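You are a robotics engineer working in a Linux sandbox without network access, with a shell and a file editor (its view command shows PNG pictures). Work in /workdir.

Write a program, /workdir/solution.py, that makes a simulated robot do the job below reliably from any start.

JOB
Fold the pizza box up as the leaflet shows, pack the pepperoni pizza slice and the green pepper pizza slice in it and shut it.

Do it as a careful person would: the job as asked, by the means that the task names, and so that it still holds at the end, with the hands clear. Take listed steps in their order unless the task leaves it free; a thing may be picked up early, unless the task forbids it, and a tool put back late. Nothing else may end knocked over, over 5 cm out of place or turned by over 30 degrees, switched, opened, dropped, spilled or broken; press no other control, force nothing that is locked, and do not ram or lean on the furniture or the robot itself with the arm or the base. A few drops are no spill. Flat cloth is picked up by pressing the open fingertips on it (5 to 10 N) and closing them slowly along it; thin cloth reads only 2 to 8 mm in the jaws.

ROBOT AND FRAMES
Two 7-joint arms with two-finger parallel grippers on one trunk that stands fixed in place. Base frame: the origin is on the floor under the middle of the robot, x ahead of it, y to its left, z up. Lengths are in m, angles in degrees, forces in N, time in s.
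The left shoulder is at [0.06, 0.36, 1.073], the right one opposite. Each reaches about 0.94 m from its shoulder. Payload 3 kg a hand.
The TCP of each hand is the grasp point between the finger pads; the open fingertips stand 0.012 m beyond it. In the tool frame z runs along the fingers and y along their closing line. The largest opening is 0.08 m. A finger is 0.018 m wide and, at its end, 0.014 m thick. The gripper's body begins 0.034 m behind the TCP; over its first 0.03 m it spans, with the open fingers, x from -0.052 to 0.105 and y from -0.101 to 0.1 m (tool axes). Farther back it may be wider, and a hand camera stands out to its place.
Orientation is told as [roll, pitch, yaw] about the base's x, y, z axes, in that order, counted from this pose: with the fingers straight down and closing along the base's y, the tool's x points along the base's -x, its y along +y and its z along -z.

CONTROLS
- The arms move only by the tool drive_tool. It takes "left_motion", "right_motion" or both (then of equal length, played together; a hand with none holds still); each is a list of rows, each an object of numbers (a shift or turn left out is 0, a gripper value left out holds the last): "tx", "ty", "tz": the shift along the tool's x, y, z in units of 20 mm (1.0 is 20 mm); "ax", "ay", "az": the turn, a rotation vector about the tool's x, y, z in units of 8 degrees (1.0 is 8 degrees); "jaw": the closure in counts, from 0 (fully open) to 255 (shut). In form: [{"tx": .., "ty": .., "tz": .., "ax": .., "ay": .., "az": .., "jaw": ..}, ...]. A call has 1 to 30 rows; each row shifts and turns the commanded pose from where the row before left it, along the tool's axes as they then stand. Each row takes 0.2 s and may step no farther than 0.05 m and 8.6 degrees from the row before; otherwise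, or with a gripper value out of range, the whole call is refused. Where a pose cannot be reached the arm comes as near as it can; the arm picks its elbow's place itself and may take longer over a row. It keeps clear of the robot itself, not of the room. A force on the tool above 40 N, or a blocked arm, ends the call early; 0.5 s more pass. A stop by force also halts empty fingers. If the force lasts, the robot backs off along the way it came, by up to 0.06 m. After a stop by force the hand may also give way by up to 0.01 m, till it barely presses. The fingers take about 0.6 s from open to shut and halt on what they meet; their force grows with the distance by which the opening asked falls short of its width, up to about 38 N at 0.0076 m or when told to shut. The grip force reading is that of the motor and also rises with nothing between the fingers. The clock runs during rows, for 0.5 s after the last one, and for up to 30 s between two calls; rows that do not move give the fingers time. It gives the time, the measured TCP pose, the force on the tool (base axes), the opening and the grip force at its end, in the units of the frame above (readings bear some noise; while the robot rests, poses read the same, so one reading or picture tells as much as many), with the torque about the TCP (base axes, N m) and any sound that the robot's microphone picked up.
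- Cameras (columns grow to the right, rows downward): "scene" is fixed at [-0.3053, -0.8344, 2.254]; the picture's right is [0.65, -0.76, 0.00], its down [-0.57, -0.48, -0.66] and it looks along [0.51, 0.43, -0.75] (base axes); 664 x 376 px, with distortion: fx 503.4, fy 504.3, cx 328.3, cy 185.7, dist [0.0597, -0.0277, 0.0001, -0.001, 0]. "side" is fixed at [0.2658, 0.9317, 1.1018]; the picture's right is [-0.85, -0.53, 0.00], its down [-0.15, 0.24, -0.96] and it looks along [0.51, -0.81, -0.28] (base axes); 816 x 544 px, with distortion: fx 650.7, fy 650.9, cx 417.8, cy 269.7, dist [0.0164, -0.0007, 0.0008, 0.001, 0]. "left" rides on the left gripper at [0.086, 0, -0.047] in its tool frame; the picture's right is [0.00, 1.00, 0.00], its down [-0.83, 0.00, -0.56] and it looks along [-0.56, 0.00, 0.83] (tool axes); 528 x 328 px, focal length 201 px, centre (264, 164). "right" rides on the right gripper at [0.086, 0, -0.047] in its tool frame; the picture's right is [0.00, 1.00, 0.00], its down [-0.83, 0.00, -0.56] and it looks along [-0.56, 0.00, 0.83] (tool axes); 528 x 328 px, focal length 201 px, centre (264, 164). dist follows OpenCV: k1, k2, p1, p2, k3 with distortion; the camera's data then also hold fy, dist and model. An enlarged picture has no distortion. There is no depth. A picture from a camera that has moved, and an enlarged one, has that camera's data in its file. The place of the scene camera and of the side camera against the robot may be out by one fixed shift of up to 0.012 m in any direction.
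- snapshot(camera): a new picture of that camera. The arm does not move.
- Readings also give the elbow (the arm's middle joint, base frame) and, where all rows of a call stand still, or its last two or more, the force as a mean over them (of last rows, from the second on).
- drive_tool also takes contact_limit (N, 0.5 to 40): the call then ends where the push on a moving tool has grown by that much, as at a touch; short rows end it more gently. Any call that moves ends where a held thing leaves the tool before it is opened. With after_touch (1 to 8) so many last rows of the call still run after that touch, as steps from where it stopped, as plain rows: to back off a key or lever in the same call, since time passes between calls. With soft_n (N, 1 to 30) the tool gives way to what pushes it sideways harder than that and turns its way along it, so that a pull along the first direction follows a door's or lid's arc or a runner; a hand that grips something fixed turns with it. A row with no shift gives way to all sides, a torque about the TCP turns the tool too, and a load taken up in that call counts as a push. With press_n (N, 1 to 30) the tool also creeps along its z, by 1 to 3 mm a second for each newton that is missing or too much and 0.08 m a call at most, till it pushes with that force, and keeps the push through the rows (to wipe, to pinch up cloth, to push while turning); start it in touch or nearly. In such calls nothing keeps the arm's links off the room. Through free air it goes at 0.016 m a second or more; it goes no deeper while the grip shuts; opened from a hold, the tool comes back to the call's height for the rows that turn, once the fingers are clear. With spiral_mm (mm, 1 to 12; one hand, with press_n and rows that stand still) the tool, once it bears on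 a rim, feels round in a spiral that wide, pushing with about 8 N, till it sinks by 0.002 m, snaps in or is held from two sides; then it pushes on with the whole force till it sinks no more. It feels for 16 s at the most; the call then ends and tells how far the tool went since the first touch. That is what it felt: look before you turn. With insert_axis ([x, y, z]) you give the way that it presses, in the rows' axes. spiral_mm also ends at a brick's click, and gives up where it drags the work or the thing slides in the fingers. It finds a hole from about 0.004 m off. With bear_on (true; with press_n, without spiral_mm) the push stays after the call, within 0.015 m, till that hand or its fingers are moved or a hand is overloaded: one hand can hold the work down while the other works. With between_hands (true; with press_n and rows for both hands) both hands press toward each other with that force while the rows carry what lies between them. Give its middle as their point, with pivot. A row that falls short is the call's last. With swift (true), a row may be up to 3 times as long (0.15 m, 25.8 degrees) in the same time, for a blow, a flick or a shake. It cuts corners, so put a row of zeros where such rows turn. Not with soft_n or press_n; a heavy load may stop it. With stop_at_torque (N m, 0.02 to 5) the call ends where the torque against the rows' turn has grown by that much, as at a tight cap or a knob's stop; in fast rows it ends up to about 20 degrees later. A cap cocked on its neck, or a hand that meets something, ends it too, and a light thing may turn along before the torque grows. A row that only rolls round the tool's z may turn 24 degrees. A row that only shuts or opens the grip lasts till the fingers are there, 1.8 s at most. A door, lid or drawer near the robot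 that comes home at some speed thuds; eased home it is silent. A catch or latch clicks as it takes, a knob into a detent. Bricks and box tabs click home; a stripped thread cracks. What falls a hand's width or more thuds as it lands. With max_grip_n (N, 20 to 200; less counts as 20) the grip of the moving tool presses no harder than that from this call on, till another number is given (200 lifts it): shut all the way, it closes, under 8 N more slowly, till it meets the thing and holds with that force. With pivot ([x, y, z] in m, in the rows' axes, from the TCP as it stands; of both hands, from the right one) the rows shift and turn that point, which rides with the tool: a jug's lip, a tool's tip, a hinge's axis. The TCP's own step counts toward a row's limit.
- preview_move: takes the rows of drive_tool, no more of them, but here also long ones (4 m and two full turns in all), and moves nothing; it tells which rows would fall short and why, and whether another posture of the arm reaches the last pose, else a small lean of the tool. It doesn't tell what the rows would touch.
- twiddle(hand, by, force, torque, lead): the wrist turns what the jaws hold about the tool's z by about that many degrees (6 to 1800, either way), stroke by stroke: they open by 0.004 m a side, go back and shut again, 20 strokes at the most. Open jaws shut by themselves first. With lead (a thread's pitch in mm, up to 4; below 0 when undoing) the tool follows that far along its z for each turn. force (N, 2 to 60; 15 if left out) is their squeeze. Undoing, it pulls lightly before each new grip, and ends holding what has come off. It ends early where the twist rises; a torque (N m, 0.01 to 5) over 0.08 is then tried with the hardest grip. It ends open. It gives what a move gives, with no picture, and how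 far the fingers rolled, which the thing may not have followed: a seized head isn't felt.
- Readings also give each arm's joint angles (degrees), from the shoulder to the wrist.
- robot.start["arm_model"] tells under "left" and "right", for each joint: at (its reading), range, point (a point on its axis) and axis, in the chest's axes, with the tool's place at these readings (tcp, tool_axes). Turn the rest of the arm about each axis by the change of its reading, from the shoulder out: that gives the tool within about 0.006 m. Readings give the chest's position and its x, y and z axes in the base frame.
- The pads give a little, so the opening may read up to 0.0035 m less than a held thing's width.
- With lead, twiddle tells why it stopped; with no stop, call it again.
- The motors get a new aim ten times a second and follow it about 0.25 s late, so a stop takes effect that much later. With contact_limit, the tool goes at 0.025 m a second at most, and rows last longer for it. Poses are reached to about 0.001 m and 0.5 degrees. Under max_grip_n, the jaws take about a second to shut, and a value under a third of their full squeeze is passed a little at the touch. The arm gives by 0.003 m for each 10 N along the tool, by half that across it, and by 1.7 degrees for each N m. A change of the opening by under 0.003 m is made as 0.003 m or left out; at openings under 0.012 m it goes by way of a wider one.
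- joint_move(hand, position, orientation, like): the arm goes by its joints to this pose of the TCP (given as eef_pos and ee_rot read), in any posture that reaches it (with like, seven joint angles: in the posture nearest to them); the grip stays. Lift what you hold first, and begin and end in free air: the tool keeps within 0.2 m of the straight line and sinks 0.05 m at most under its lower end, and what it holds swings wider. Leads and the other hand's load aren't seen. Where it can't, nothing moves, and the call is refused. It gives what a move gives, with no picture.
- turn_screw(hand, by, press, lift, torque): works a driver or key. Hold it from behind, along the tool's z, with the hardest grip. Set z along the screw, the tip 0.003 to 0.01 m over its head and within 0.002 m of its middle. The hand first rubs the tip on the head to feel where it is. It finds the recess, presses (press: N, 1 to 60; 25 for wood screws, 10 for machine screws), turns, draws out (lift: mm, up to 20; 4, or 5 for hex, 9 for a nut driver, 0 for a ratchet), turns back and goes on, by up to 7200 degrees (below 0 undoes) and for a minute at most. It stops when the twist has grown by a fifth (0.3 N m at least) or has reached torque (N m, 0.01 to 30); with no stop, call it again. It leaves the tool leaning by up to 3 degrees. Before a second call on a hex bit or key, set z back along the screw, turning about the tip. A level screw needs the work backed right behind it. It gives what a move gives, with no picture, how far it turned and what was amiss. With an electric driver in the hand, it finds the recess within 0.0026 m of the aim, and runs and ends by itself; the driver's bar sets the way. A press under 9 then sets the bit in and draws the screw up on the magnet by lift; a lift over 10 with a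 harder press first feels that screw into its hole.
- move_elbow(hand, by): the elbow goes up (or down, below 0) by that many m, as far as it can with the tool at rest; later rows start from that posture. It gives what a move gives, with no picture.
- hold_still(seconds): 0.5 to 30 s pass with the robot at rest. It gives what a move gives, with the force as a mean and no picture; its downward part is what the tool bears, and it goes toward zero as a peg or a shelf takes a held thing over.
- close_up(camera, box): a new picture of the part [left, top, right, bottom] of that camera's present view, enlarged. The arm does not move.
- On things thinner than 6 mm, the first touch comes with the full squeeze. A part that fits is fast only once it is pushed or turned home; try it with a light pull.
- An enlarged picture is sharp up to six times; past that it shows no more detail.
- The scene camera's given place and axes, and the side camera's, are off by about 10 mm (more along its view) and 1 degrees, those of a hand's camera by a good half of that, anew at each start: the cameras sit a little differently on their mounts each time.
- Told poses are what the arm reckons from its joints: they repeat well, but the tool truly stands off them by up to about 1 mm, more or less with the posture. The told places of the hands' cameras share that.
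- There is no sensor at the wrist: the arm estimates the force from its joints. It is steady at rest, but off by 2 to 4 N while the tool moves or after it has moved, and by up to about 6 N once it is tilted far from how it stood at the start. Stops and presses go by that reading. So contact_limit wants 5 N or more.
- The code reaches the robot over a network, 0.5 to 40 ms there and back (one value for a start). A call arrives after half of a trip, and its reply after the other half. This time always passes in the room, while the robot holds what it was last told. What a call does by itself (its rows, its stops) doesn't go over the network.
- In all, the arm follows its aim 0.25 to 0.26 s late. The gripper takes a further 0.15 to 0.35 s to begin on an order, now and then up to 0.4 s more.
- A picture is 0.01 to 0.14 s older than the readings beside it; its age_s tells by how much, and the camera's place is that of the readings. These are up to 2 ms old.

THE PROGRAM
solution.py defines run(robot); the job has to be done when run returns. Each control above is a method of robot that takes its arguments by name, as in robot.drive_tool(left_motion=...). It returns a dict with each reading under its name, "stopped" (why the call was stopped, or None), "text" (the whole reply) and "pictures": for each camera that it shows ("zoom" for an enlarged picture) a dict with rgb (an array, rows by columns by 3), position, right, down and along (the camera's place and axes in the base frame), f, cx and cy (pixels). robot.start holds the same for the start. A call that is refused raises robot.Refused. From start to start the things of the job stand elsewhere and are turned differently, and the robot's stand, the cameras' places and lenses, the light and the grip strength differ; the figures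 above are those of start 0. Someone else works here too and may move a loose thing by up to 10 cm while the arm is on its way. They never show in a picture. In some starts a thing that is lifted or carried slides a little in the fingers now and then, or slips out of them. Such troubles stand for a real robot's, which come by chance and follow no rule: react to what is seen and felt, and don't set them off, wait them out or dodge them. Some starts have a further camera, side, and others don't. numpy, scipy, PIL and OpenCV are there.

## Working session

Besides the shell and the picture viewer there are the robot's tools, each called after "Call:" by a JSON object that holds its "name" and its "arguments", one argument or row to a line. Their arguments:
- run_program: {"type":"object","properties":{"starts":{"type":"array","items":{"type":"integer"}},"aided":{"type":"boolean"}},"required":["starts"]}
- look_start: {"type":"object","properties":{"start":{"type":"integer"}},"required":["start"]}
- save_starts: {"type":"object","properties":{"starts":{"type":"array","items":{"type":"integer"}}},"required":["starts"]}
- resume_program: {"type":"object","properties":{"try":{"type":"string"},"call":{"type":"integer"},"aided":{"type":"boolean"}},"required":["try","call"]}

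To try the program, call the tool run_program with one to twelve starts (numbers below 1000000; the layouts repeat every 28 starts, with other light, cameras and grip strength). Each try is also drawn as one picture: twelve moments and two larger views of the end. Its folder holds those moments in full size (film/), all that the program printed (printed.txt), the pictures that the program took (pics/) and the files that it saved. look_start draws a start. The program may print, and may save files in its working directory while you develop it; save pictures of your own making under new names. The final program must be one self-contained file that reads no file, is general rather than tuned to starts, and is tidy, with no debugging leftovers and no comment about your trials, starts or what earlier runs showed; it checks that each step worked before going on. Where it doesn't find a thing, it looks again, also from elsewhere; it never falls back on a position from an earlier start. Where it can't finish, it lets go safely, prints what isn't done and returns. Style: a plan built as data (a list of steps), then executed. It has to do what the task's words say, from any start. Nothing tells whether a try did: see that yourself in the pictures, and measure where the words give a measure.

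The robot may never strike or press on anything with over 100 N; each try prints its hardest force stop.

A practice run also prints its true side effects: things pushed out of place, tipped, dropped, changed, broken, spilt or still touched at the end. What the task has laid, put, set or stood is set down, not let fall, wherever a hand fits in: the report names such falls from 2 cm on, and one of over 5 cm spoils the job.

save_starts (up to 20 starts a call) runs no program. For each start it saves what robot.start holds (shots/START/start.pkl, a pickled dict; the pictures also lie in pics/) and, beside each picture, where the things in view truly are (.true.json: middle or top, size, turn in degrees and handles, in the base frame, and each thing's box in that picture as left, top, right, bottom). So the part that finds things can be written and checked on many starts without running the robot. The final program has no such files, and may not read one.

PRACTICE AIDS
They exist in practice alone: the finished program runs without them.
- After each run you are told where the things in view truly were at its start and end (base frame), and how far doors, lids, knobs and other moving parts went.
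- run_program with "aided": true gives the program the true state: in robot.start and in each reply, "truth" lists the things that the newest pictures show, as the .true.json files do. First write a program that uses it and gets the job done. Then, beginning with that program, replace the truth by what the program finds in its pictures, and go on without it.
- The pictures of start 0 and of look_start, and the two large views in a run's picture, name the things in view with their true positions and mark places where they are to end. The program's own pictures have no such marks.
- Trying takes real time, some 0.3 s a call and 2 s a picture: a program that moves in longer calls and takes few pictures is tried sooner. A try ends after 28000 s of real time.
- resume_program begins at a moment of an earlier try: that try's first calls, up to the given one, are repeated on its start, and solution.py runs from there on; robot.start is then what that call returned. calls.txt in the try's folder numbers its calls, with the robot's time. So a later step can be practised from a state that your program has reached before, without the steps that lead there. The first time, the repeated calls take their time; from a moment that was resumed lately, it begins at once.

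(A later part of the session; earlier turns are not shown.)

```bash
cd /workdir; ls; ls dev src; wc -l src/*.py; cat dev/mk.sh; cat src/a_base.py
```

```text
__pycache__
dev
pics
runs
shots
solution.py
src
start0
dev:
a.png
an11.py
an12.py
armmodel.txt
b.png
e1.py
e10.py
e11.py
e12.py
e13.py
e14.py
e15.py
e16.py
e17.py
e18.py
e19.py
e2.py
e20.py
e21.py
e22.py
e23.py
e24.py
e25.py
e3.py
e30.py
e31.py
e32.py
e33.py
e4.py
e5.py
e6.py
e7.py
e8.py
e9.py
fitc.py
hooks.py
last.sh
lay.py
layouts.py
lib0.py
lib1.py
mk.sh
offl.py
ops.py
ops2.py
rect.py
summ.py
t2.py
t3.py
t_ik.py
tile.py
v1.py
v10.py
v2.py
v3.py
v4.py
v5.py
v6.py
v7.py
v8.py
v9.py

src:
a_base.py
b_box.py
c_see.py
d_cell.py
e_side.py
f_tray.py
g_lid.py
h_pack.py
  313 src/a_base.py
   42 src/b_box.py
  227 src/c_see.py
  158 src/d_cell.py
  114 src/e_side.py
  148 src/f_tray.py
  150 src/g_lid.py
   70 src/h_pack.py
 1222 total
#!/bin/bash
# mk.sh driver.py [statefile]
cd /workdir; { cat src/[a-y]_*.py dev/armmodel.txt
if [ -n "$2" ]; then echo "STATE='$(cat $2)'; N0=$((10#$(basename $2 .b64 | tr -d a-z))); AIDED=True"; else echo "STATE=None; N0=0; AIDED=False"; fi
cat dev/hooks.py $1; } > solution.py; python3 -m py_compile solution.py
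import copy
import re

import cv2
import numpy as np
from scipy.optimize import least_squares
from scipy.spatial.transform import Rotation

# Lengths are in millimetres and angles in degrees, except in calls to the robot.
HANDS = ("left", "right")
U, V, Z = np.eye(3)
DOWN = np.diag([-1.0, 1.0, -1.0])


class Trouble(Exception):
    """A step could not be done."""


class Stopped(Trouble):
    """The robot ended a move early."""


def vec(*xyz):
    return np.array(xyz, float)


def turn(axis, angle):
    return cv2.Rodrigues(np.asarray(axis, float) * np.radians(angle))[0]


def cos(angle):
    return np.cos(np.radians(angle))


def sin(angle):
    return np.sin(np.radians(angle))


def wrap(angle):
    return (angle + 180.0) % 360.0 - 180.0


class Pose:
    """A place and orientation of the TCP, and the opening of the jaws (None keeps it)."""

    def __init__(self, p, R, gap=None):
        self.p, self.R, self.gap = np.array(p, float), R, gap

    def shifted(self, by, gap=None):
        return Pose(self.p + by, self.R, self.gap if gap is None else gap)

    def back(self, by, gap=None):
        return self.shifted(-by * self.R[:, 2], gap)

    def towards(self, other, step, angle):
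        """Poses in even steps along the straight way to another pose."""
        rv = Rotation.from_matrix(self.R.T @ other.R).as_rotvec()
        n = int(np.ceil(max(np.linalg.norm(other.p - self.p) / step, np.degrees(np.linalg.norm(rv)) / angle, 1)))
        return [Pose(self.p + (other.p - self.p) * k / n, self.R @ Rotation.from_rotvec(rv * k / n).as_matrix(), other.gap)
                for k in range(1, n + 1)]


class Arm:
    """Kinematics of one arm, used to choose postures with the elbow up and out."""

    def __init__(self, model, chest, chest_axes, outward):
        A = np.array(chest_axes, float).T
        self.at = np.array(model["at"], float)
        self.range = np.array(model["range"], float)
        self.points = 1000 * (np.array(model["point"]) @ A.T + chest)
        self.axes = np.array(model["axis"]) @ A.T
        self.axes /= np.linalg.norm(self.axes, axis=1)[:, None]
        self.tcp = 1000 * (A @ model["tcp"] + chest)
        self.tool = Rotation.from_matrix(A @ np.array(model["tool_axes"]).T).as_matrix()
        self.outward = outward

    def forward(self, q):
        """The joints' points and axes, and the tool's place and orientation."""
        turns = Rotation.from_rotvec(self.axes * np.radians(q - self.at)[:, None]).as_matrix()
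        R, t, points, axes = np.eye(3), np.zeros(3), [], []
        for step, point, axis in zip(turns, self.points, self.axes):
            points.append(R @ point + t)
            axes.append(R @ axis)
            R, t = R @ step, t + R @ (point - step @ point)
        return np.array(points), np.array(axes), R @ self.tcp + t, R @ self.tool

    def compliance(self, q):
        """How far the tool gives, in millimetres for each newton."""
        points, axes, p, R = self.forward(np.array(q, float))
        J = np.cross(axes, (p - points) / 1000).T
        return J @ np.diag([0.45, 0.45, 0.58, 0.58, 1.0, 1.0, 1.0]) @ J.T + 0.2 * np.eye(3) + 0.12 * np.outer(R[:, 2], R[:, 2])

    def spare(self, p, along):
        """How much farther the arm could stretch with the TCP at these places and the fingers in this direction."""
        wrist = p - 207 * along - self.points[1]
        lengthwise = wrist @ along
        return 719 - np.hypot(np.linalg.norm(wrist - lengthwise[..., None] * along, axis=-1) - 88, lengthwise)

    def posture(self, pose, swivel=15.0, near=None):
        """Joint angles for a pose (next to given ones, if any), and by how much they miss it."""
        def misfit(q):
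            points, _, p, R = self.forward(q)
            reach, upper = points[4] - points[0], points[3] - points[0]
            side = np.cross(Z, reach) * self.outward
            side /= np.linalg.norm(side)
            up = np.cross(reach, side) * self.outward / np.linalg.norm(reach)
            swing = np.degrees(np.arctan2(upper @ side, upper @ up))
            twist = np.degrees(Rotation.from_matrix(R @ pose.R.T).as_rotvec())
            return np.r_[p - pose.p, 2 * twist, 0.02 * (swing - swivel), 0.002 * q[[0, 2, 4]]]

        low, high = self.range[:, 0] + 4, self.range[:, 1] - 4
        best = None
        for guess in [vec(0, 15, 0, 110, 0, 55, roll) for roll in (-45, -150, 60)] if near is None else [near]:
            fit = least_squares(misfit, np.clip(guess, low + 0.1, high - 0.1), bounds=(low, high), x_scale=30.0, max_nfev=60)
            if best is None or fit.cost < best.cost:
                best = fit
            if best.cost < 0.1:
                break
        return best.x, np.linalg.norm(best.fun[:6])


class Rig:
    """The two arms: keeps what they were told and what they last read."""

    def __init__(self, robot):
        self.robot = robot
        self.read = robot.start
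        chest, axes = np.array(self.read["chest position"]), self.read["chest axes"]
        self.arms = {h: Arm(self.read["arm_model"][h], chest, axes, 1 if h == "left" else -1) for h in HANDS}
        self.aim = {h: self.pose(h) for h in HANDS}
        self.clicks, self.patience = 0, 10

    def call(self, name, **args):
        reply = getattr(self.robot, name)(**args)
        self.clicks += sum(line.count("click") for line in reply["text"].splitlines() if "heard" in line)
        if "left_eef_pos" in reply:
            self.read = reply
        return reply

    def pose(self, hand):
        R = Rotation.from_euler("xyz", self.read[hand + "_ee_rot"], degrees=True).as_matrix() @ DOWN
        return Pose(1000 * np.array(self.read[hand + "_eef_pos"]), R)

    def force(self, hand):
        return np.array(self.read[hand + "_wrist_force"], float)

    def gap(self, hand):
        return 1000 * self.read[hand + "_grip_width"]

    def give(self, hand, push):
        """How far beyond a thing the aim has to lie for the tool to push it with this force."""
        return self.arms[hand].compliance(self.read[hand + "_joint angles"]) @ push

    def rows(self, hand, poses):
        last, rows = self.aim[hand], []
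        for pose in poses:
            shift = last.R.T @ (pose.p - last.p) / 20
            twist = np.degrees(Rotation.from_matrix(last.R.T @ pose.R).as_rotvec()) / 8
            row = {k: round(float(x), 5) for k, x in zip(("tx", "ty", "tz", "ax", "ay", "az"), (*shift, *twist))}
            if pose.gap is not None:
                row["jaw"] = float(np.clip(255 * (1 - pose.gap / 80), 0, 255))
            rows.append(row)
            last = pose
        return rows

    def line(self, hand, poses, step=40.0, angle=8.0):
        """The rows' poses from the hand's present aim through the given poses."""
        out = [self.aim[hand]]
        for pose in poses:
            out += out[-1].towards(pose, step, angle)
        return out[1:]

    def play(self, paths, **options):
        """Plays one path of poses for each given hand. Card that springs out of the jaws does not end it."""
        n = max(map(len, paths.values()))
        paths = {h: path + [path[-1]] * (n - len(path)) for h, path in paths.items()}
        parts = {h: path[:30] for h, path in paths.items()}
        reply = self.call("drive_tool", **{h + "_motion": self.rows(h, part) for h, part in parts.items()}, **options)
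        self.aim.update({h: part[-1] for h, part in parts.items()})
        if "held thing" in (reply["stopped"] or "") and self.patience > 0:
            row = min(int(re.search(r"row (\d+)", reply["stopped"]).group(1)), n - 1)
            rest = {h: paths[h][row:] if h in paths else [self.aim[h].shifted(0)] for h in HANDS}
            self.aim, self.patience = {h: self.pose(h) for h in HANDS}, self.patience - 1
            self.play({h: self.line(h, path[:1], 10, 4) for h, path in rest.items()}, **options)
            return self.play({h: rest[h] for h in paths}, **options)
        self.confirm(reply, paths)
        if n > 30:
            self.play({h: path[30:] for h, path in paths.items()}, **options)

    def confirm(self, reply, hands):
        if reply["stopped"]:
            self.aim = {h: self.pose(h) for h in HANDS}
            raise Stopped(reply["stopped"])
        if "out of reach" in reply["text"]:
            self.aim.update({h: self.pose(h) for h in hands})
            raise Trouble("a pose was out of reach")

    def move(self, hand, *poses, step=40.0, angle=8.0, **options):
        self.play({hand: self.line(hand, poses, step, angle)}, **options)

    def shift(self, hand, by, gap=None, step=40.0, **options):
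        self.move(hand, self.aim[hand].shifted(by, gap), step=step, **options)

    def jaws(self, hand, gap, rows=3):
        self.play({hand: [self.aim[hand].shifted(0, gap)] * rows})

    def wait(self, seconds):
        self.call("hold_still", seconds=seconds)

    def postures(self, hand, poses, swivel=15.0):
        """Joint angles for poses that follow each other, with the elbow up and out, and the worst miss."""
        best = ([], np.inf)
        for order in (-1, 1):
            angles, misses = [None], []
            for pose in poses[::order]:
                q, miss = self.arms[hand].posture(pose, swivel, angles[-1])
                angles.append(q)
                misses.append(miss)
            best = min(best, (angles[1:][::order], max(misses)), key=lambda each: each[1])
            if best[1] < 1:
                break
        return best

    def swing(self, hand, pose, q):
        """Goes by the joints to a pose in a given posture."""
        angles = Rotation.from_matrix(pose.R @ DOWN).as_euler("xyz", degrees=True)
        reply = self.call("joint_move", hand=hand, position=(pose.p / 1000).tolist(), orientation=angles.tolist(), like=q.tolist())
        self.aim[hand] = Pose(pose.p, pose.R)
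        self.confirm(reply, [hand])

    def settle(self, hand, pose):
        """Moves the aim so that the hand's reading comes to a pose. Gives the pose's correction as a function."""
        now, aim = self.pose(hand), self.aim[hand]
        offset, twist = aim.p - now.p, aim.R @ now.R.T

        def corrected(other):
            return Pose(other.p + offset, twist @ other.R, other.gap)

        self.move(hand, corrected(pose), step=3.0)
        return corrected

    def touch(self, hand, pose):
        """Lowers the hand onto what it should meet at a pose. Gives how much higher it met it."""
        self.move(hand, pose.shifted(10 * Z), step=20)
        self.play({hand: self.line(hand, [pose.shifted(2 * Z)], 4) + pose.shifted(2 * Z).towards(pose.shifted(self.give(hand, -6 * Z) - Z), 1.2, 8)})
        return self.pose(hand).p[2] - pose.p[2]


class Frame:
    """A set of axes u, v, z. On the box, u runs across it, v toward its lid and z up from the table."""

    def __init__(self, origin, axes):
        self.origin = np.array(origin, float)
        self.axes = axes if np.ndim(axes) else turn(Z, axes)
        self.yaw = np.degrees(np.arctan2(self.axes[1, 0], self.axes[0, 0]))

    def point(self, *at):
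        return self.origin + self.axes @ vec(*at)

    def way(self, *along):
        return self.axes @ vec(*along)

    def local(self, p):
        return (np.asarray(p) - self.origin) @ self.axes

    def turned(self, about, axis, angle):
        """These axes, turned about a line through one of their points."""
        R = turn(axis, angle)
        return Frame(self.point(*(about - R @ about)), self.axes @ R)

    def pose(self, at, R, spot=(0, 0, 12), gap=None):
        """The pose that brings a spot of the tool to a point, with the orientation R in these axes."""
        return Pose(self.point(*(vec(*at) - R @ vec(*spot))), self.axes @ R, gap)


def tool(along, camera):
    """The orientation with the fingers along one direction and the camera toward another."""
    z = vec(*along) / np.linalg.norm(along)
    y = np.cross(z, camera)
    y /= np.linalg.norm(y)
    return np.c_[np.cross(y, z), y, z]


def grip(yaw, *leans):
    """Fingers down, turned about z and then leant about further axes. At yaw 0 the jaws close along v."""
    R = turn(Z, yaw) @ DOWN
    for axis, angle in leans:
        R = turn(axis, angle) @ R
    return R


def lowest(R, gap):
    """The middle of the fingertips' lowest corner, edge or face, in tool axes."""
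    corners = np.array([(x, y, 12) for x in (-9, 9) for y in (-gap / 2 - 14, gap / 2 + 14)], float)
    height = corners @ R[2]
    return corners[height < height.min() + 0.05].mean(axis=0)


def between(keys, step):
    """Rows of numbers from key to key, changing by no more than a step."""
    keys = np.array(keys, float)
    return [a + (b - a) * k for a, b in zip(keys, keys[1:]) for k in np.linspace(0, 1, int(np.max(np.abs(b - a) / step)) + 2)[1:]]


def stepped(make, keys):
    """A path through keys along which the opening changes in steps that the jaws can follow."""
    path = []
    for a, b in zip(np.array(keys, float), np.array(keys[1:], float)):
        first, last = make(*a), make(*b)
        n = max(1, round(abs(first.gap - last.gap) / 4), int(np.linalg.norm(first.p - last.p) / 12))
        for k in range(1, n + 1):
            path += [make(*(a + (b - a) * (k - lag) / n)).shifted(0, make(*(a + (b - a) * k / n)).gap) for lag in (0.7, 0.3, 0)]
    return path
```

```bash
cd /workdir; cat src/b_box.py src/c_see.py
```

```text
TABLE, CARD, BOARD, SLICE = 740.0, 3.0, 12.0, 14.0

# The flat blank in the box's axes. Each panel: its parent, a point on its crease, the way it extends, its outline.
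def mirrored(half):
    return half + [(-u, v) for u, v in reversed(half)]


PANELS = {
    "base": (None, (0, 0), None, mirrored([(91.5, -96.5), (91.5, 96.5)])),
    "front wall": ("base", (0, -96.5), -V, mirrored([(93, -96.5), (93, -144.5)])),
    "wall top": ("front wall", (0, -144.5), -V, mirrored([(89, -144.5), (89, -151.3)])),
    "inner wall": ("wall top", (0, -151.3), -V,
                   mirrored([(89, -151.3), (86, -198), (66, -198), (64, -200.8), (32, -200.8), (30, -198)])),
    "back wall": ("base", (0, 96.5), V, mirrored([(93, 96.5), (93, 144.7)])),
    "lid": ("back wall", (0, 144.7), V, mirrored([(87, 144.7), (87, 327.7)])),
    "flap": ("lid", (0, 327.7), V, mirrored([(82, 327.7), (70.3, 366.8)])),
}
for SIGN, NAME in ((-1, "left"), (1, "right")):
    for PART, PARENT, CREASE, WAY, OUTLINE in (
            ("side", "base", (91.5, 0), SIGN * U, [(91.5, -93.2), (139.5, -93.2), (139.5, 93.2), (91.5, 93.2)]),
            ("front ear", NAME + " side", (115, -93.2), -V, [(95, -93.2), (137.5, -93.2), (137.5, -133.5), (127.8, -153.5), (95, -153.5)]),
            ("back ear", NAME + " side", (115, 93.2), V, [(95, 93.2), (137.5, 93.2), (137.5, 128.2), (127.6, 148.2), (95, 148.2)]),
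            ("wing", "lid", (87, 240), SIGN * U, [(87, 148), (97, 153), (106, 160), (114, 170), (121, 182), (126.7, 195), (126.7, 304.7), (87, 320)])):
        PANELS[NAME + " " + PART] = (PARENT, (SIGN * CREASE[0], CREASE[1]), WAY, [(SIGN * u, v) for u, v in OUTLINE])


def panel(box, name, folds):
    """The axes that carry the flat blank's coordinates of a panel to where it stands with these folds."""
    parent, crease, way, _ = PANELS[name]
    if parent is None:
        return box
    return panel(box, parent, folds).turned(vec(*crease, 1.5), np.cross(way, Z), folds.get(name, 0.0))


def panels(box, folds):
    frames = {None: box}
    for name, (parent, crease, way, _) in PANELS.items():
        frames[name] = frames[parent].turned(vec(*crease, 1.5), vec(way[1], -way[0], 0), folds[name]) if folds.get(name) else frames[parent]
    del frames[None]
    return frames


class Shot:
    """A picture of a hand's camera. Its tone is 0 on the blue table, about 0.5 on grey things and 1 on the card."""

    def __init__(self, hand, picture, tcp):
        self.hand, self.tcp, self.f = hand, tcp, picture["f"]
        self.origin = 1000 * np.array(picture["position"], float)
        self.axes = Rotation.from_matrix(np.c_[picture["right"], picture["down"], picture["along"]]).as_matrix()
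        self.centre = vec(picture["cx"], picture["cy"]) - 0.5
        self.rgb = np.asarray(picture["rgb"], np.float32)
        soft = cv2.GaussianBlur(self.rgb, (0, 0), 0.8) + 6
        warmth = np.log(soft[..., 0] / soft[..., 2])
        blue = (warmth < -0.15) & (soft[..., 2] > 60)
        self.tone = (warmth - (np.median(warmth[blue]) if blue.sum() > 500 else -0.38)) / 0.76
        self.step = self.rgb[..., 0] - self.rgb[..., 2]

    def corrected(self, mount, sag=np.zeros(6)):
        """This picture, with the camera shifted and turned on its mount, and the hand off its told pose by a sag."""
        shot, lean = copy.copy(self), turn(sag[3:], 1.0)
        shot.origin = self.tcp + sag[:3] + lean @ (self.origin + self.axes @ mount[:3] - self.tcp)
        shot.axes = lean @ self.axes @ turn(mount[3:], 1.0)
        return shot

    def project(self, points):
        seen = (points - self.origin) @ self.axes
        return self.centre + self.f * seen[..., :2] / np.maximum(seen[..., 2:], 1e-3)

    @staticmethod
    def sample(image, pixels, outside=0.5):
        flat = np.clip(pixels, -9, 9999).reshape(-1, 2).astype(np.float32)
        flat = np.pad(flat, ((0, -len(flat) % 1024), (0, 0))).reshape(-1, 1024, 2)
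        values = cv2.remap(image, flat, None, cv2.INTER_LINEAR, borderValue=(outside,) * 3)
        return values.reshape(-1, *image.shape[2:])[:pixels.size // 2].reshape(*pixels.shape[:-1], *image.shape[2:])


def rim(outline, spacing):
    """Points along an outline, each with the direction of its edge."""
    points, ways = [], []
    for a, b in zip(outline, outline[1:] + outline[:1]):
        a, b = vec(*a, 0), vec(*b, 0)
        length = np.linalg.norm(b - a)
        n = int(length / spacing + 0.4)
        points += [a + (b - a) * (k + 0.5) / n for k in range(n)]
        ways += [(b - a) / length] * n
    return np.array(points), np.array(ways)


RIMS = {name: rim(outline, 7.0) for name, (_, _, _, outline) in PANELS.items()}


def place(frame, points):
    return frame.origin + points @ frame.axes.T


def match_outline(shot, box, folds, reach):
    """Pairs points on the outline of the box as it should look with the card-to-table edges within some pixels of them."""
    frames = panels(box, folds)
    cover = np.zeros(shot.tone.shape, np.uint8)
    corners = {}
    for name, frame in frames.items():
        solid = np.array([(u, v, z) for z in (0, CARD) for u, v in PANELS[name][3]], float)
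        corners[name] = np.clip(shot.project(place(frame, solid)), -3000, 3000)
        for face in np.split(corners[name], 2):
            cv2.fillPoly(cover, [np.int32(face * 16)], 1, shift=4)
    steps = np.arange(-reach - 4, reach + 4.1, 0.5)
    matches = []
    for name, frame in frames.items():
        points, ways = RIMS[name]
        low, high = (shot.project(place(frame, points + Z * z)) for z in (0, CARD))
        along = shot.project(place(frame, points + ways)) - low
        normal = along[:, ::-1] * (1, -1) / (np.linalg.norm(along, axis=1)[:, None] + 1e-9)
        normal *= np.sign(((low - corners[name].mean(axis=0)) * normal).sum(axis=1))[:, None]
        top = ((high - low) * normal).sum(axis=1) > 0
        pixel = np.where(top[:, None], high, low)
        free = sum(shot.sample(cover, pixel + k * normal, 1) for k in (2.5, 5)) == 0
        lines = pixel[:, None] + steps[:, None] * normal[:, None]
        tone, step = shot.sample(shot.tone, lines), shot.sample(shot.step, lines, 0)
        edge = (np.minimum(tone[:, :-16], tone[:, 2:-14]) > 0.72) & (np.maximum(tone[:, 14:-2], tone[:, 16:]) < 0.3)
        drop = (step[:, 7:-9] - step[:, 9:-7]) * edge / (1 + (steps[8:-8] / reach) ** 2)
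        inside, outside = pixel - 2.5 * normal, pixel + 3 * normal
        wrong = free & (shot.sample(cover, inside, 0) > 0) & ((shot.sample(shot.tone, inside) < 0.3) | (shot.sample(shot.tone, outside) > 0.85))
        found, offsets = free & (drop.max(axis=1) > 5), []
        for profile, k in zip(step[found], drop[found].argmax(axis=1) + 8):
            fall = np.maximum(profile[k - 4:k + 4] - profile[k - 3:k + 5], 0) ** 2
            offsets.append(fall @ (steps[k - 4:k + 4] + 0.25) / fall.sum())
        matches.append((name, (points + np.outer(top, Z * CARD))[found], pixel[found] + normal[found] * np.array(offsets)[:, None],
                        normal[found], wrong.sum()))
    return matches


def fit_box(shots, mount, box, folds, loose=None, calibrate=False, reaches=(12, 6, 3, 2), unsure=(60, 20)):
    """Fits the box's place to one camera's pictures; with it the loose folds (name: how unsure) and, if asked, the mount.

    Gives the box, its folds, the mount, and for each panel how many outline points fit and how many are plainly wrong.
    """
    loose = loose or {}
    stands = [next(k for k, other in enumerate(shots) if np.linalg.norm(other.tcp - shot.tcp) < 3) for shot in shots]
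    stands = np.unique(stands, return_inverse=True)[1]
    start = np.r_[box.origin[:2], box.yaw, [folds.get(name, 0.0) for name in loose], mount, np.zeros(6 * stands.max() + 6)]
    spread = np.r_[unsure[0], unsure, list(loose.values()), vec(6, 6, 6, 0.6, 0.6, 0.6) * (1 if calibrate else 1e-3),
                   [0.4, 0.4, 0.6, 0.2, 0.2, 0.1] * (stands.max() + 1)]

    def unpack(x):
        x = start + x * spread
        sixes = x[3 + len(loose):].reshape(-1, 6)
        views = [shot.corrected(sixes[0], sixes[1 + k]) for shot, k in zip(shots, stands)]
        return Frame((*x[:2], box.origin[2]), x[2]), {**folds, **dict(zip(loose, x[3:]))}, sixes[0], views

    def misses(x, matches):
        at, bent, _, views = unpack(x)
        frames = panels(at, bent)
        return [(name, ((view.project(place(frames[name], points)) - pixels) * normals).sum(axis=1), wrong)
                for view, found in zip(views, matches) for name, points, pixels, normals, wrong in found]

    def cost(x, matches, scale):
        miss = np.concatenate([each for _, each, _ in misses(x, matches)])
        return np.r_[np.sign(miss) * np.sqrt(np.log1p((miss / scale) ** 2)), x]

    x = np.zeros(len(start))
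    for reach in reaches:
        at, bent, _, views = unpack(x)
        matches = [match_outline(view, at, bent, reach) for view in views]
        x = least_squares(cost, x, args=(matches, reach / 4), method="lm", max_nfev=8 * len(x)).x
    fits = {name: np.zeros(2, int) for name in PANELS}
    for name, miss, wrong in misses(x, matches):
        fits[name] += (np.abs(miss) < 1.2).sum(), wrong
    return (*unpack(x)[:3], fits)


def search_box(shots, folds, xs, ys, yaws):
    """The place on a grid at which the box covers the most card and the least table, with table all round it."""
    flat = Frame((0, 0, 0), 0)
    inner, plan = [], np.zeros((800, 800), np.uint8)
    for name, (_, _, _, outline) in PANELS.items():
        frame, points = panel(flat, name, folds), rim(outline, 45.0 if name != "wall top" else 999.0)[0].reshape(-1, 3)
        middle = vec(*np.mean(outline, axis=0), 0)
        inner += list(place(frame, points + 10 * (middle - points) / np.linalg.norm(middle - points, axis=1)[:, None]))
        cv2.fillPoly(plan, [np.int32(place(frame, np.array([(*p, 0) for p in outline]))[:, :2] + 400)], 1)
    ring = max(cv2.findContours(cv2.dilate(plan, np.ones((25, 25))), cv2.RETR_EXTERNAL, cv2.CHAIN_APPROX_NONE)[0], key=len)[::30, 0] - 400.0
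    points = np.vstack([inner, np.c_[ring, np.zeros(len(ring))]])
    weights = np.r_[np.ones(len(inner)), -0.5 * np.ones(len(ring))] / len(inner)
    maps = [cv2.GaussianBlur(np.float32(shot.tone > 0.75) - np.float32(shot.tone < 0.25), (0, 0), 2) for shot in shots]
    grid = np.array([(x, y, TABLE) for x in xs for y in ys])
    best = []
    for yaw in yaws:
        placed = grid[:, None] + points @ turn(Z, yaw).T
        score = sum(shot.sample(image, shot.project(placed), 0) for shot, image in zip(shots, maps)) @ weights
        best.append((score.max(), Frame(grid[score.argmax()], yaw)))
    return max(best, key=lambda each: each[0])[1]


def top_view(shot, image, frame, us, vs, outside):
    """A picture as it lies on a level plane: rows along the frame's u, columns along its v."""
    u, v = np.meshgrid(us, vs, indexing="ij")
    return shot.sample(image, shot.project(place(frame, np.dstack([u, v, 0 * u]))), outside)


def slice_pattern(name, step):
    """The top of a slice in a dark margin: cheese, four toppings in a zigzag, sauce and crust."""
    image = np.full((121, 273, 3), (140, 105, 65), np.float32)
    image[7:114, 7:266] = 190, 80, 55
    image[7:114, 7:222] = 245, 235, 165
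    image[14:107, 234:258] = 228, 172, 95
    for k in range(4):
        if name == "pepperoni":
            cv2.circle(image, (42 + 50 * k, 60 + 17 * (-1) ** k), 25, (185, 80, 78), -1)
        else:
            cv2.circle(image, (42 + 50 * k, 60 - 17 * (-1) ** k), 23, (95, 110, 55), 6)
    frame = (np.arange(-(half // step), half // step + 1) * step * 2 + 2 * half for half in (30, 68))
    rows, columns = (np.int32(each) for each in frame)
    return np.ascontiguousarray(cv2.GaussianBlur(image, (0, 0), 1.5 * step)[rows][:, columns])


def find_slice(shot, name, around, radius):
    """The axes of a slice whose top is level with a point and within a distance of it, and how well it matches (0 to 1)."""
    best = (-1.0, Frame(around, 0.0))
    for step, turns in ((2.5, np.arange(0, 360, 6)), (1.0, np.arange(-4.5, 5, 1.5))):
        pattern, guess = slice_pattern(name, step), best[1]
        us, vs = (np.arange(-(radius // step) - n // 2, radius // step + n // 2 + 1) * step for n in pattern.shape[:2])
        best = (-1.0, guess)
        for angle in turns:
            frame = Frame(guess.origin, guess.yaw + angle)
            scores = cv2.matchTemplate(top_view(shot, shot.rgb, frame, us, vs, 0), pattern, cv2.TM_CCOEFF_NORMED)
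            spot = np.unravel_index(scores.argmax(), scores.shape)
            if scores[spot] > best[0]:
                best = (scores[spot], Frame(frame.point(*(vec(*spot) - radius // step) * step, 0), frame.yaw))
        radius = 8
    return best[1], float(best[0])


class Room:
    """Where the table is free, seen from above. Low things are the board and the slices; all else counts as tall."""

    STEP, XS, YS = 5.0, np.arange(100, 1300, 5.0), np.arange(-800, 1100, 5.0)

    def __init__(self, shots, box, slices):
        level = Frame((0, 0, TABLE), 0.0)
        free = np.zeros((len(self.XS), len(self.YS)), np.uint8)
        for shot in shots:
            blue = np.float32((shot.tone < 0.25) & (shot.rgb[..., 2] > 70))
            free |= top_view(shot, blue, level, self.XS, self.YS, 0) > 0.5
        _, labels, sizes, _ = cv2.connectedComponentsWithStats(cv2.morphologyEx(free, cv2.MORPH_OPEN, np.ones((3, 3))))
        free = np.uint8((labels > 0) & (sizes[labels, cv2.CC_STAT_AREA] > 0.15 * sizes[1:, cv2.CC_STAT_AREA].max()))
        fronts = self.XS[free.argmax(axis=0)][free.sum(axis=0) > 40]
        self.edge = float(np.percentile(fronts, 30))
        for _, _, _, outline in PANELS.values():
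            corners = self.cells(place(box, np.array([(*p, 0) for p in outline], float)))
            cv2.fillPoly(free, [corners[:, ::-1].copy()], 1)
            cv2.polylines(free, [corners[:, ::-1].copy()], True, 1, 4)
        free[self.XS < self.edge + 20] = 1
        free = cv2.morphologyEx(free, cv2.MORPH_CLOSE, np.ones((4, 4)))
        low = np.zeros_like(free)
        for each in slices:
            cv2.line(low, *(tuple(map(int, self.cells(each.point(0, v, 0))[::-1])) for v in (-50, 50)), 1, 38)
        self.maps = [self.STEP * (cv2.distanceTransform(mask, cv2.DIST_L2, 5) - cv2.distanceTransform(1 - mask, cv2.DIST_L2, 5))
                     for mask in (free, free | low)]

    def cells(self, points):
        return np.int32(np.round((points[..., :2] - (self.XS[0], self.YS[0])) / self.STEP))

    def clearance(self, points):
        """How far each point is from the things on the table."""
        cells = np.clip(self.cells(points), 0, (len(self.XS) - 1, len(self.YS) - 1))
        anything, tall = (each[cells[..., 0], cells[..., 1]] for each in self.maps)
        height = points[..., 2] - TABLE
        return np.minimum(np.maximum(anything, 3 * (height - 32)), tall + 0.2 * height)
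```

```bash
cd /workdir; cat src/d_cell.py src/e_side.py
```

```text
LOCAL = Frame((0, 0, 0), 0.0)
SLICES = ("green pepper", "pepperoni")
PARK = {"left": Pose((400, 500, 1100), DOWN, 80), "right": Pose((400, -500, 1100), DOWN, 80)}
SURVEY = {"left": Pose((520, 280, 1130), grip(0, (V, 18)), 80), "right": Pose((520, -220, 1130), grip(0, (V, 18)), 80)}

# Corners of the fingers, the gripper's body, its camera and the wrist, in tool axes.
HULL = np.array([(x, y, z) for xs, ys, zs in (((0,), (-54, 54), (12,)), ((-31, 31), (-103, 0, 103), (-34, -108)),
                                              ((108,), (-17, 17), (-48, -81)), ((-53,), (0,), (-43,)),
                                              ((-60, 60), (-60, 60), (-200, -270)))
                 for x in xs for y in ys for z in zs], float)


def hull(pose):
    return pose.p + HULL @ pose.R.T


def outline(box, folds, spacing=40.0):
    """Points along the edges of all panels."""
    return np.vstack([place(frame, np.vstack([[(*p, 0) for p in PANELS[name][3]], *rim(PANELS[name][3], spacing)[0]]))
                      for name, frame in panels(box, folds).items()])


class Cell:
    """The robot with what it knows of the table: where the box lies, how far it is folded, and where there is room."""

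    def __init__(self, robot):
        self.rig = Rig(robot)
        self.mounts = {hand: np.zeros(6) for hand in HANDS}
        self.calibrated = set()
        self.box, self.folds, self.room, self.slices = None, {}, None, {}

    def shoot(self, hand):
        picture = self.rig.call("snapshot", camera=hand)["pictures"][hand]
        return Shot(hand, picture, self.rig.pose(hand).p)

    def view(self, shot):
        return shot.corrected(self.mounts[shot.hand])

    def top(self):
        """The height of the box's highest edge."""
        return TABLE + 30 if self.box is None else max(outline(self.box, self.folds)[:, 2].max(), TABLE + 30)

    def travel(self, hand, pose, then=(), swivel=15.0):
        """Goes over everything on the table to a pose, in a posture that can go on to further poses."""
        rig, level = self.rig, self.top() + 25
        for extra in (0, 40, 90, 150):
            start, end = (each.shifted(Z * max(0, level + extra - hull(each)[:, 2].min())) for each in (rig.aim[hand], pose))
            first = rig.arms[hand].posture(start, near=np.array(rig.read[hand + "_joint angles"], float))[0]
            angles, miss = rig.postures(hand, [end, pose, *then], swivel)
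            way = [hull(Pose(*rig.arms[hand].forward(first + (angles[0] - first) * k)[2:])) for k in np.linspace(0, 1, 12)]
            if np.min(way, axis=(0, 1))[2] > level - 12:
                break
        if miss > 3:
            raise Trouble("a pose was out of reach")
        if start.p[2] > rig.aim[hand].p[2] + 1:
            rig.move(hand, start)
        rig.swing(hand, end, angles[0])
        if end.p[2] > pose.p[2] + 1 or pose.gap is not None and abs(pose.gap - rig.gap(hand)) > 3:
            rig.play({hand: [end] + rig.line(hand, [pose], 25)})

    def park(self, hand):
        if np.linalg.norm(self.rig.pose(hand).p - PARK[hand].p) > 30:
            self.travel(hand, PARK[hand])

    def aside(self, hand):
        """Makes sure that a hand is out of the other's way."""
        if np.linalg.norm((self.rig.pose(hand).p - self.box.origin)[:2]) < 330:
            self.park(hand)

    def survey(self):
        """Finds the box, the slices and the free room, from as many places as it takes."""
        shots = []
        for shift in ((0, 0, 0), (60, -110, 0), (-40, 130, 30)):
            for hand in HANDS[::1 if shift[1] > 0 else -1]:
                self.travel(hand, SURVEY[hand].shifted(vec(*shift)))
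            shots += [self.view(self.shoot(hand)) for hand in HANDS]
            self.box = self.find_box(shots)
            for name in SLICES:
                found, score = max((find_slice(shot, name, vec(720, -100, TABLE + BOARD + SLICE), 420) for shot in shots[-2:]), key=lambda each: each[1])
                if score > 0.6:
                    self.slices[name] = found
            if len(shots) > 2 and self.box is not None and len(self.slices) == len(SLICES):
                self.room = Room(shots, self.box, self.slices.values())
                return
        raise Trouble("the box or a slice is not to be seen")

    def find_box(self, shots):
        """The box wherever it lies, or None."""
        best = (40, None)
        for half in (0, 180):
            guess = search_box(shots, self.folds, np.arange(450, 950, 16), np.arange(-400, 650, 16), half + np.arange(-90, 90, 6))
            for shot in shots:
                box, _, _, fits = fit_box([shot], np.zeros(6), guess, self.folds, calibrate=True, reaches=(14, 6, 3))
                good, wrong = sum(fits.values())
                best = max(best, (good - 5 * wrong, box), key=lambda each: each[0])
        return best[1]

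    def calibrate(self, hand):
        """Finds how a hand's camera sits on its mount, from pictures of the box taken while the hand turns on the spot."""
        if hand in self.calibrated:
            return
        self.park(other(hand))
        spot = vec(*self.box.point(0, 30, 0)[:2], self.top() + 170)
        shoulder = self.rig.arms[hand].points[1] * (1, 1, 0) + spot * Z
        while self.rig.arms[hand].spare(spot, -Z) < 40 or self.room.clearance(spot) < 125:
            spot += 0.02 * (shoulder - spot)
        yaws = (-190, -80, 30) if hand == "left" else (170, 60, -50)
        poses = [Pose(spot, grip(yaw), 80) for yaw in yaws]
        self.travel(hand, poses[0], poses[1:])
        shots = [self.shoot(hand)]
        for pose in poses[1:]:
            self.rig.move(hand, pose, angle=20)
            shots.append(self.shoot(hand))
        for y in (-170, 170):
            pose = Pose(vec(min(spot[0], 540), spot[1] + y, spot[2] + 30), grip(0), 80)
            if self.rig.arms[hand].spare(pose.p, -Z) > 20:
                self.rig.move(hand, pose)
                shots.append(self.shoot(hand))
        loose = {name: 5.0 for name, angle in self.folds.items() if angle}
        for guess, unsure in ((lambda: self.box, (2, 0.2) if self.calibrated else (60, 20)), (lambda: self.find_box(shots) or self.box, (60, 20))):
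            box, folds, mount, fits = fit_box(shots, np.zeros(6), guess(), self.folds, loose, True, (16, 8, 4, 2), unsure)
            if trusty(fits, 200):
                self.box, self.folds, self.mounts[hand] = box, folds, mount
                self.calibrated.add(hand)
                return
        raise Trouble("the %s camera does not make out the box" % hand)

    def look(self, hand, loose=None):
        """Measures the box and its loose folds with a hand's camera. Gives how far the box was from where it was thought to be."""
        loose = {**{name: 2.0 for name, angle in self.folds.items() if angle}, **(loose or {})}
        shot, before = self.shoot(hand), self.box
        near = np.arange(-120, 121, 8.0)
        for unsure in ((4, 1.5), (60, 20)):
            guess = before if unsure[0] < 10 else search_box([self.view(shot)], self.folds, before.origin[0] + near, before.origin[1] + near,
                                                             before.yaw + np.arange(-40, 41, 4))
            box, folds, _, self.fits = fit_box([shot], self.mounts[hand], guess, self.folds, loose, unsure=unsure)
            if trusty(self.fits, 30):
                self.box, self.folds = box, folds
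                return np.linalg.norm(box.origin - before.origin) + 2 * abs(wrap(box.yaw - before.yaw))
        raise Trouble("the box is not where it was")

    def inspect(self, hand, loose=None):
        """Looks at the box from above its side, where the lid's angle shows best."""
        s = 1 if hand == "left" else -1
        self.aside(other(hand))
        self.travel(hand, self.box.pose((s * 110, 40, 240), grip(90 + 90 * s), gap=80))
        return self.look(hand, loose)


def other(hand):
    return HANDS[1 - HANDS.index(hand)]


def trusty(fits, least):
    good, wrong = sum(fits.values())
    return good >= least and wrong <= 0.15 * good


SIDES = {-1: "left", 1: "right"}
HEEL = vec(-45.5, 1.8)


class Straddle:
    """The jaws across a side's crease: the inner finger, the heel, holds the base down while the outer one, the toe, folds."""

    def __init__(self, cell, hand, s, v, yaw):
        self.cell, self.rig, self.hand, self.s, self.v, self.yaw = cell, cell.rig, hand, s, v, yaw
        self.true, self.offset, self.last = None, 0 * Z, vec(-1.7, 80)

    def pose(self, tilt, gap=80.0):
        box = self.cell.box
        crease = Frame(box.point(self.s * 91.5, self.v, 0), box.yaw + 90 * (1 - self.s))
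        lift = np.interp(tilt, (0, 5), (CARD - HEEL[1] - 14 * sin(min(tilt, 0)), 0))
        return crease.pose((HEEL[0], 0, HEEL[1] + lift), grip(self.yaw, (V, -tilt)), (0, np.sign(self.yaw) * (gap / 2 + 14), 12))

    def tips(self):
        """Where the toe's pad and the heel's outer corner are, outward from the crease and up."""
        pose, gap = self.rig.pose(self.hand), self.rig.gap(self.hand)
        tips = [self.cell.box.local(pose.p + pose.R @ vec(0, -np.sign(self.yaw) * y, 12)) for y in (gap / 2, -gap / 2 - 14)]
        return [vec(self.s * tip[0] - 91.5, tip[2]) for tip in tips]

    def seat(self, nudge, press):
        """Comes down on the base; with a nudge, the toe first pushes the blank along so that it is sure to touch the edge."""
        cell, rig, hand = self.cell, self.rig, self.hand
        out = cell.box.way(self.s, 0, 0)
        rise = rig.touch(hand, self.pose(-1.1).shifted(5 * nudge * out))
        rig.shift(hand, rig.give(hand, 6 * Z) + 2 * Z, step=2)
        true = rig.settle(hand, self.pose(-2.7).shifted(5 * nudge * out + (rise + 1.5) * Z))
        if nudge:
            rig.shift(hand, -8.5 * out, step=2)
            cell.box = Frame(cell.box.origin + out * (self.tips()[0][0] - 48), cell.box.yaw)
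        rig.move(hand, *(true(self.pose(-1.7)).shifted(rise * Z + rig.give(hand, -each * Z)) for each in (4, press)), step=1.5)
        self.true = rig.settle(hand, Pose(rig.pose(hand).p, self.pose(-1.7).R))
        self.offset, self.last = rig.pose(hand).p - self.pose(-1.7).p, vec(-1.7, 80)
        note(cell, hand, "pressed", self.tips())

    def go(self, steps, press):
        """Rolls over the heel through steps of tilt, expected opening and asked opening."""
        rig, hand, path = self.rig, self.hand, []
        self.offset = self.offset + rig.give(hand, Z * np.clip(rig.force(hand)[2] - press, -8, 8) * 0.7)
        for tilt, gap, ask in steps:
            path += [self.true(self.pose(*(self.last + (vec(tilt, gap) - self.last) * k))).shifted(self.offset, ask) for k in (0.2, 0.8, 1)]
            self.last = vec(tilt, gap)
        rig.play({hand: path})
        note(self.cell, hand, "%.0f %.0f %.0f" % tuple(steps[-1]), self.tips())

    def leave(self, gap):
        rig, hand = self.rig, self.hand
        rig.move(hand, rig.pose(hand).shifted(4 * Z), step=3)
        rig.move(hand, self.pose(15, gap).shifted(12 * Z, gap), self.pose(0).shifted(110 * Z, 80), step=20)


def by_edge(angle, start, short):
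    """Tilt, opening and asked opening with which the toe carries the side's edge along from the angle at which it met it."""
    edge, up = vec(48 * cos(angle), 0.8 + 48 * sin(angle)) - HEEL, np.clip(48 * sin(start) - 1, 0, 16)
    tilt = np.degrees(np.arctan2(edge[1], edge[0]) - np.arcsin(up / np.linalg.norm(edge))) - np.interp(angle - start, (0, 10), (1.1, 0))
    gap = min(np.sqrt(edge @ edge - up * up) - 14, 80)
    return tilt, gap, gap - short


def by_face(angle, short, heel=HEEL):
    """Tilt, opening and asked opening with which the toe bears on the side's outer face."""
    tilt = np.interp(angle, (30, 40, 50, 60, 75, 90, 143), (-1, 3, 7, 11, 16, 20, 26))
    face = np.outer(np.arange(0, 48.1, 0.25), (cos(angle), sin(angle))) + (1.5 * sin(angle), 1.5 - 1.5 * cos(angle)) - heel
    across, up = face @ (cos(tilt), sin(tilt)), face @ (-sin(tilt), cos(tilt))
    gap = (across - 0.4 * np.maximum(up - 17, 0))[up > -1].max() - 14
    return tilt, gap, gap - short


def lift_side(cell, jaws, name):
    """Carries a flat or low side up by its edge, so that the toe can get under it afterwards."""
    rig, start = cell.rig, cell.folds.get(name, 0.0)
    top, short = (38 if start < 6 else min(start + 52, 70)), 4.0
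    jaws.seat(start < 6, 24)
    for angle in [start, start + 3, *np.linspace(start + 8, top, int(top - start) // 5)]:
        jaws.go([by_edge(angle, start, short)], 24)
        firm = 11 - 0.25 * angle if start >= 6 else 11 - 0.1 * angle
        short = np.clip(short + np.clip((firm - rig.read[jaws.hand + "_grip_force"]) / 4.5, -1.5, 1.8), 2, 8)
    rig.wait(7)
    jaws.go([by_edge(top - 8, start, 0), by_edge(top - 16, start, -4)], 12)
    jaws.leave(80)
    return 0.5 * top


def close_side(cell, jaws, name, over=143.0):
    """Closes the jaws on a raised side till it is well past upright, and holds it there so that it springs back to upright."""
    rig = cell.rig
    jaws.seat(False, 22)
    angles = np.arange(min(cell.folds[name], 70), over + 0.1, 0.5)
    gaps = np.array([by_face(angle, 0)[1] for angle in angles])
    steps = [by_face(np.interp(-gap, -gaps, angles), 1.5) for gap in np.linspace(76, gaps[-1], 17)]
    for k in range(0, len(steps), 2):
        jaws.go(steps[k:k + 2], 22)
    jaws.go([(*steps[-1][:2], steps[-1][1] - 5.5)], 22)
    rig.wait(8)
    note(cell, jaws.hand, "held", jaws.tips())
    jaws.go([(tilt, gap, gap) for tilt, gap, _ in steps[-2:-9:-1]], 14)
    jaws.leave(66)
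    return 0.59 * over


def fold_side(cell, hand, s, v, yaw):
    name, jaws = SIDES[s] + " side", Straddle(cell, hand, s, v, yaw)
    cell.travel(hand, jaws.pose(0).shifted(110 * Z, 80), [jaws.pose(26, 17)])
    cell.look(hand)
    for _ in range(4):
        if cell.folds.get(name, 0.0) > 78:
            return
        cell.folds[name] = (lift_side if cell.folds.get(name, 0.0) < 24 else close_side)(cell, jaws, name)
        cell.look(hand, {name: 15.0})
```

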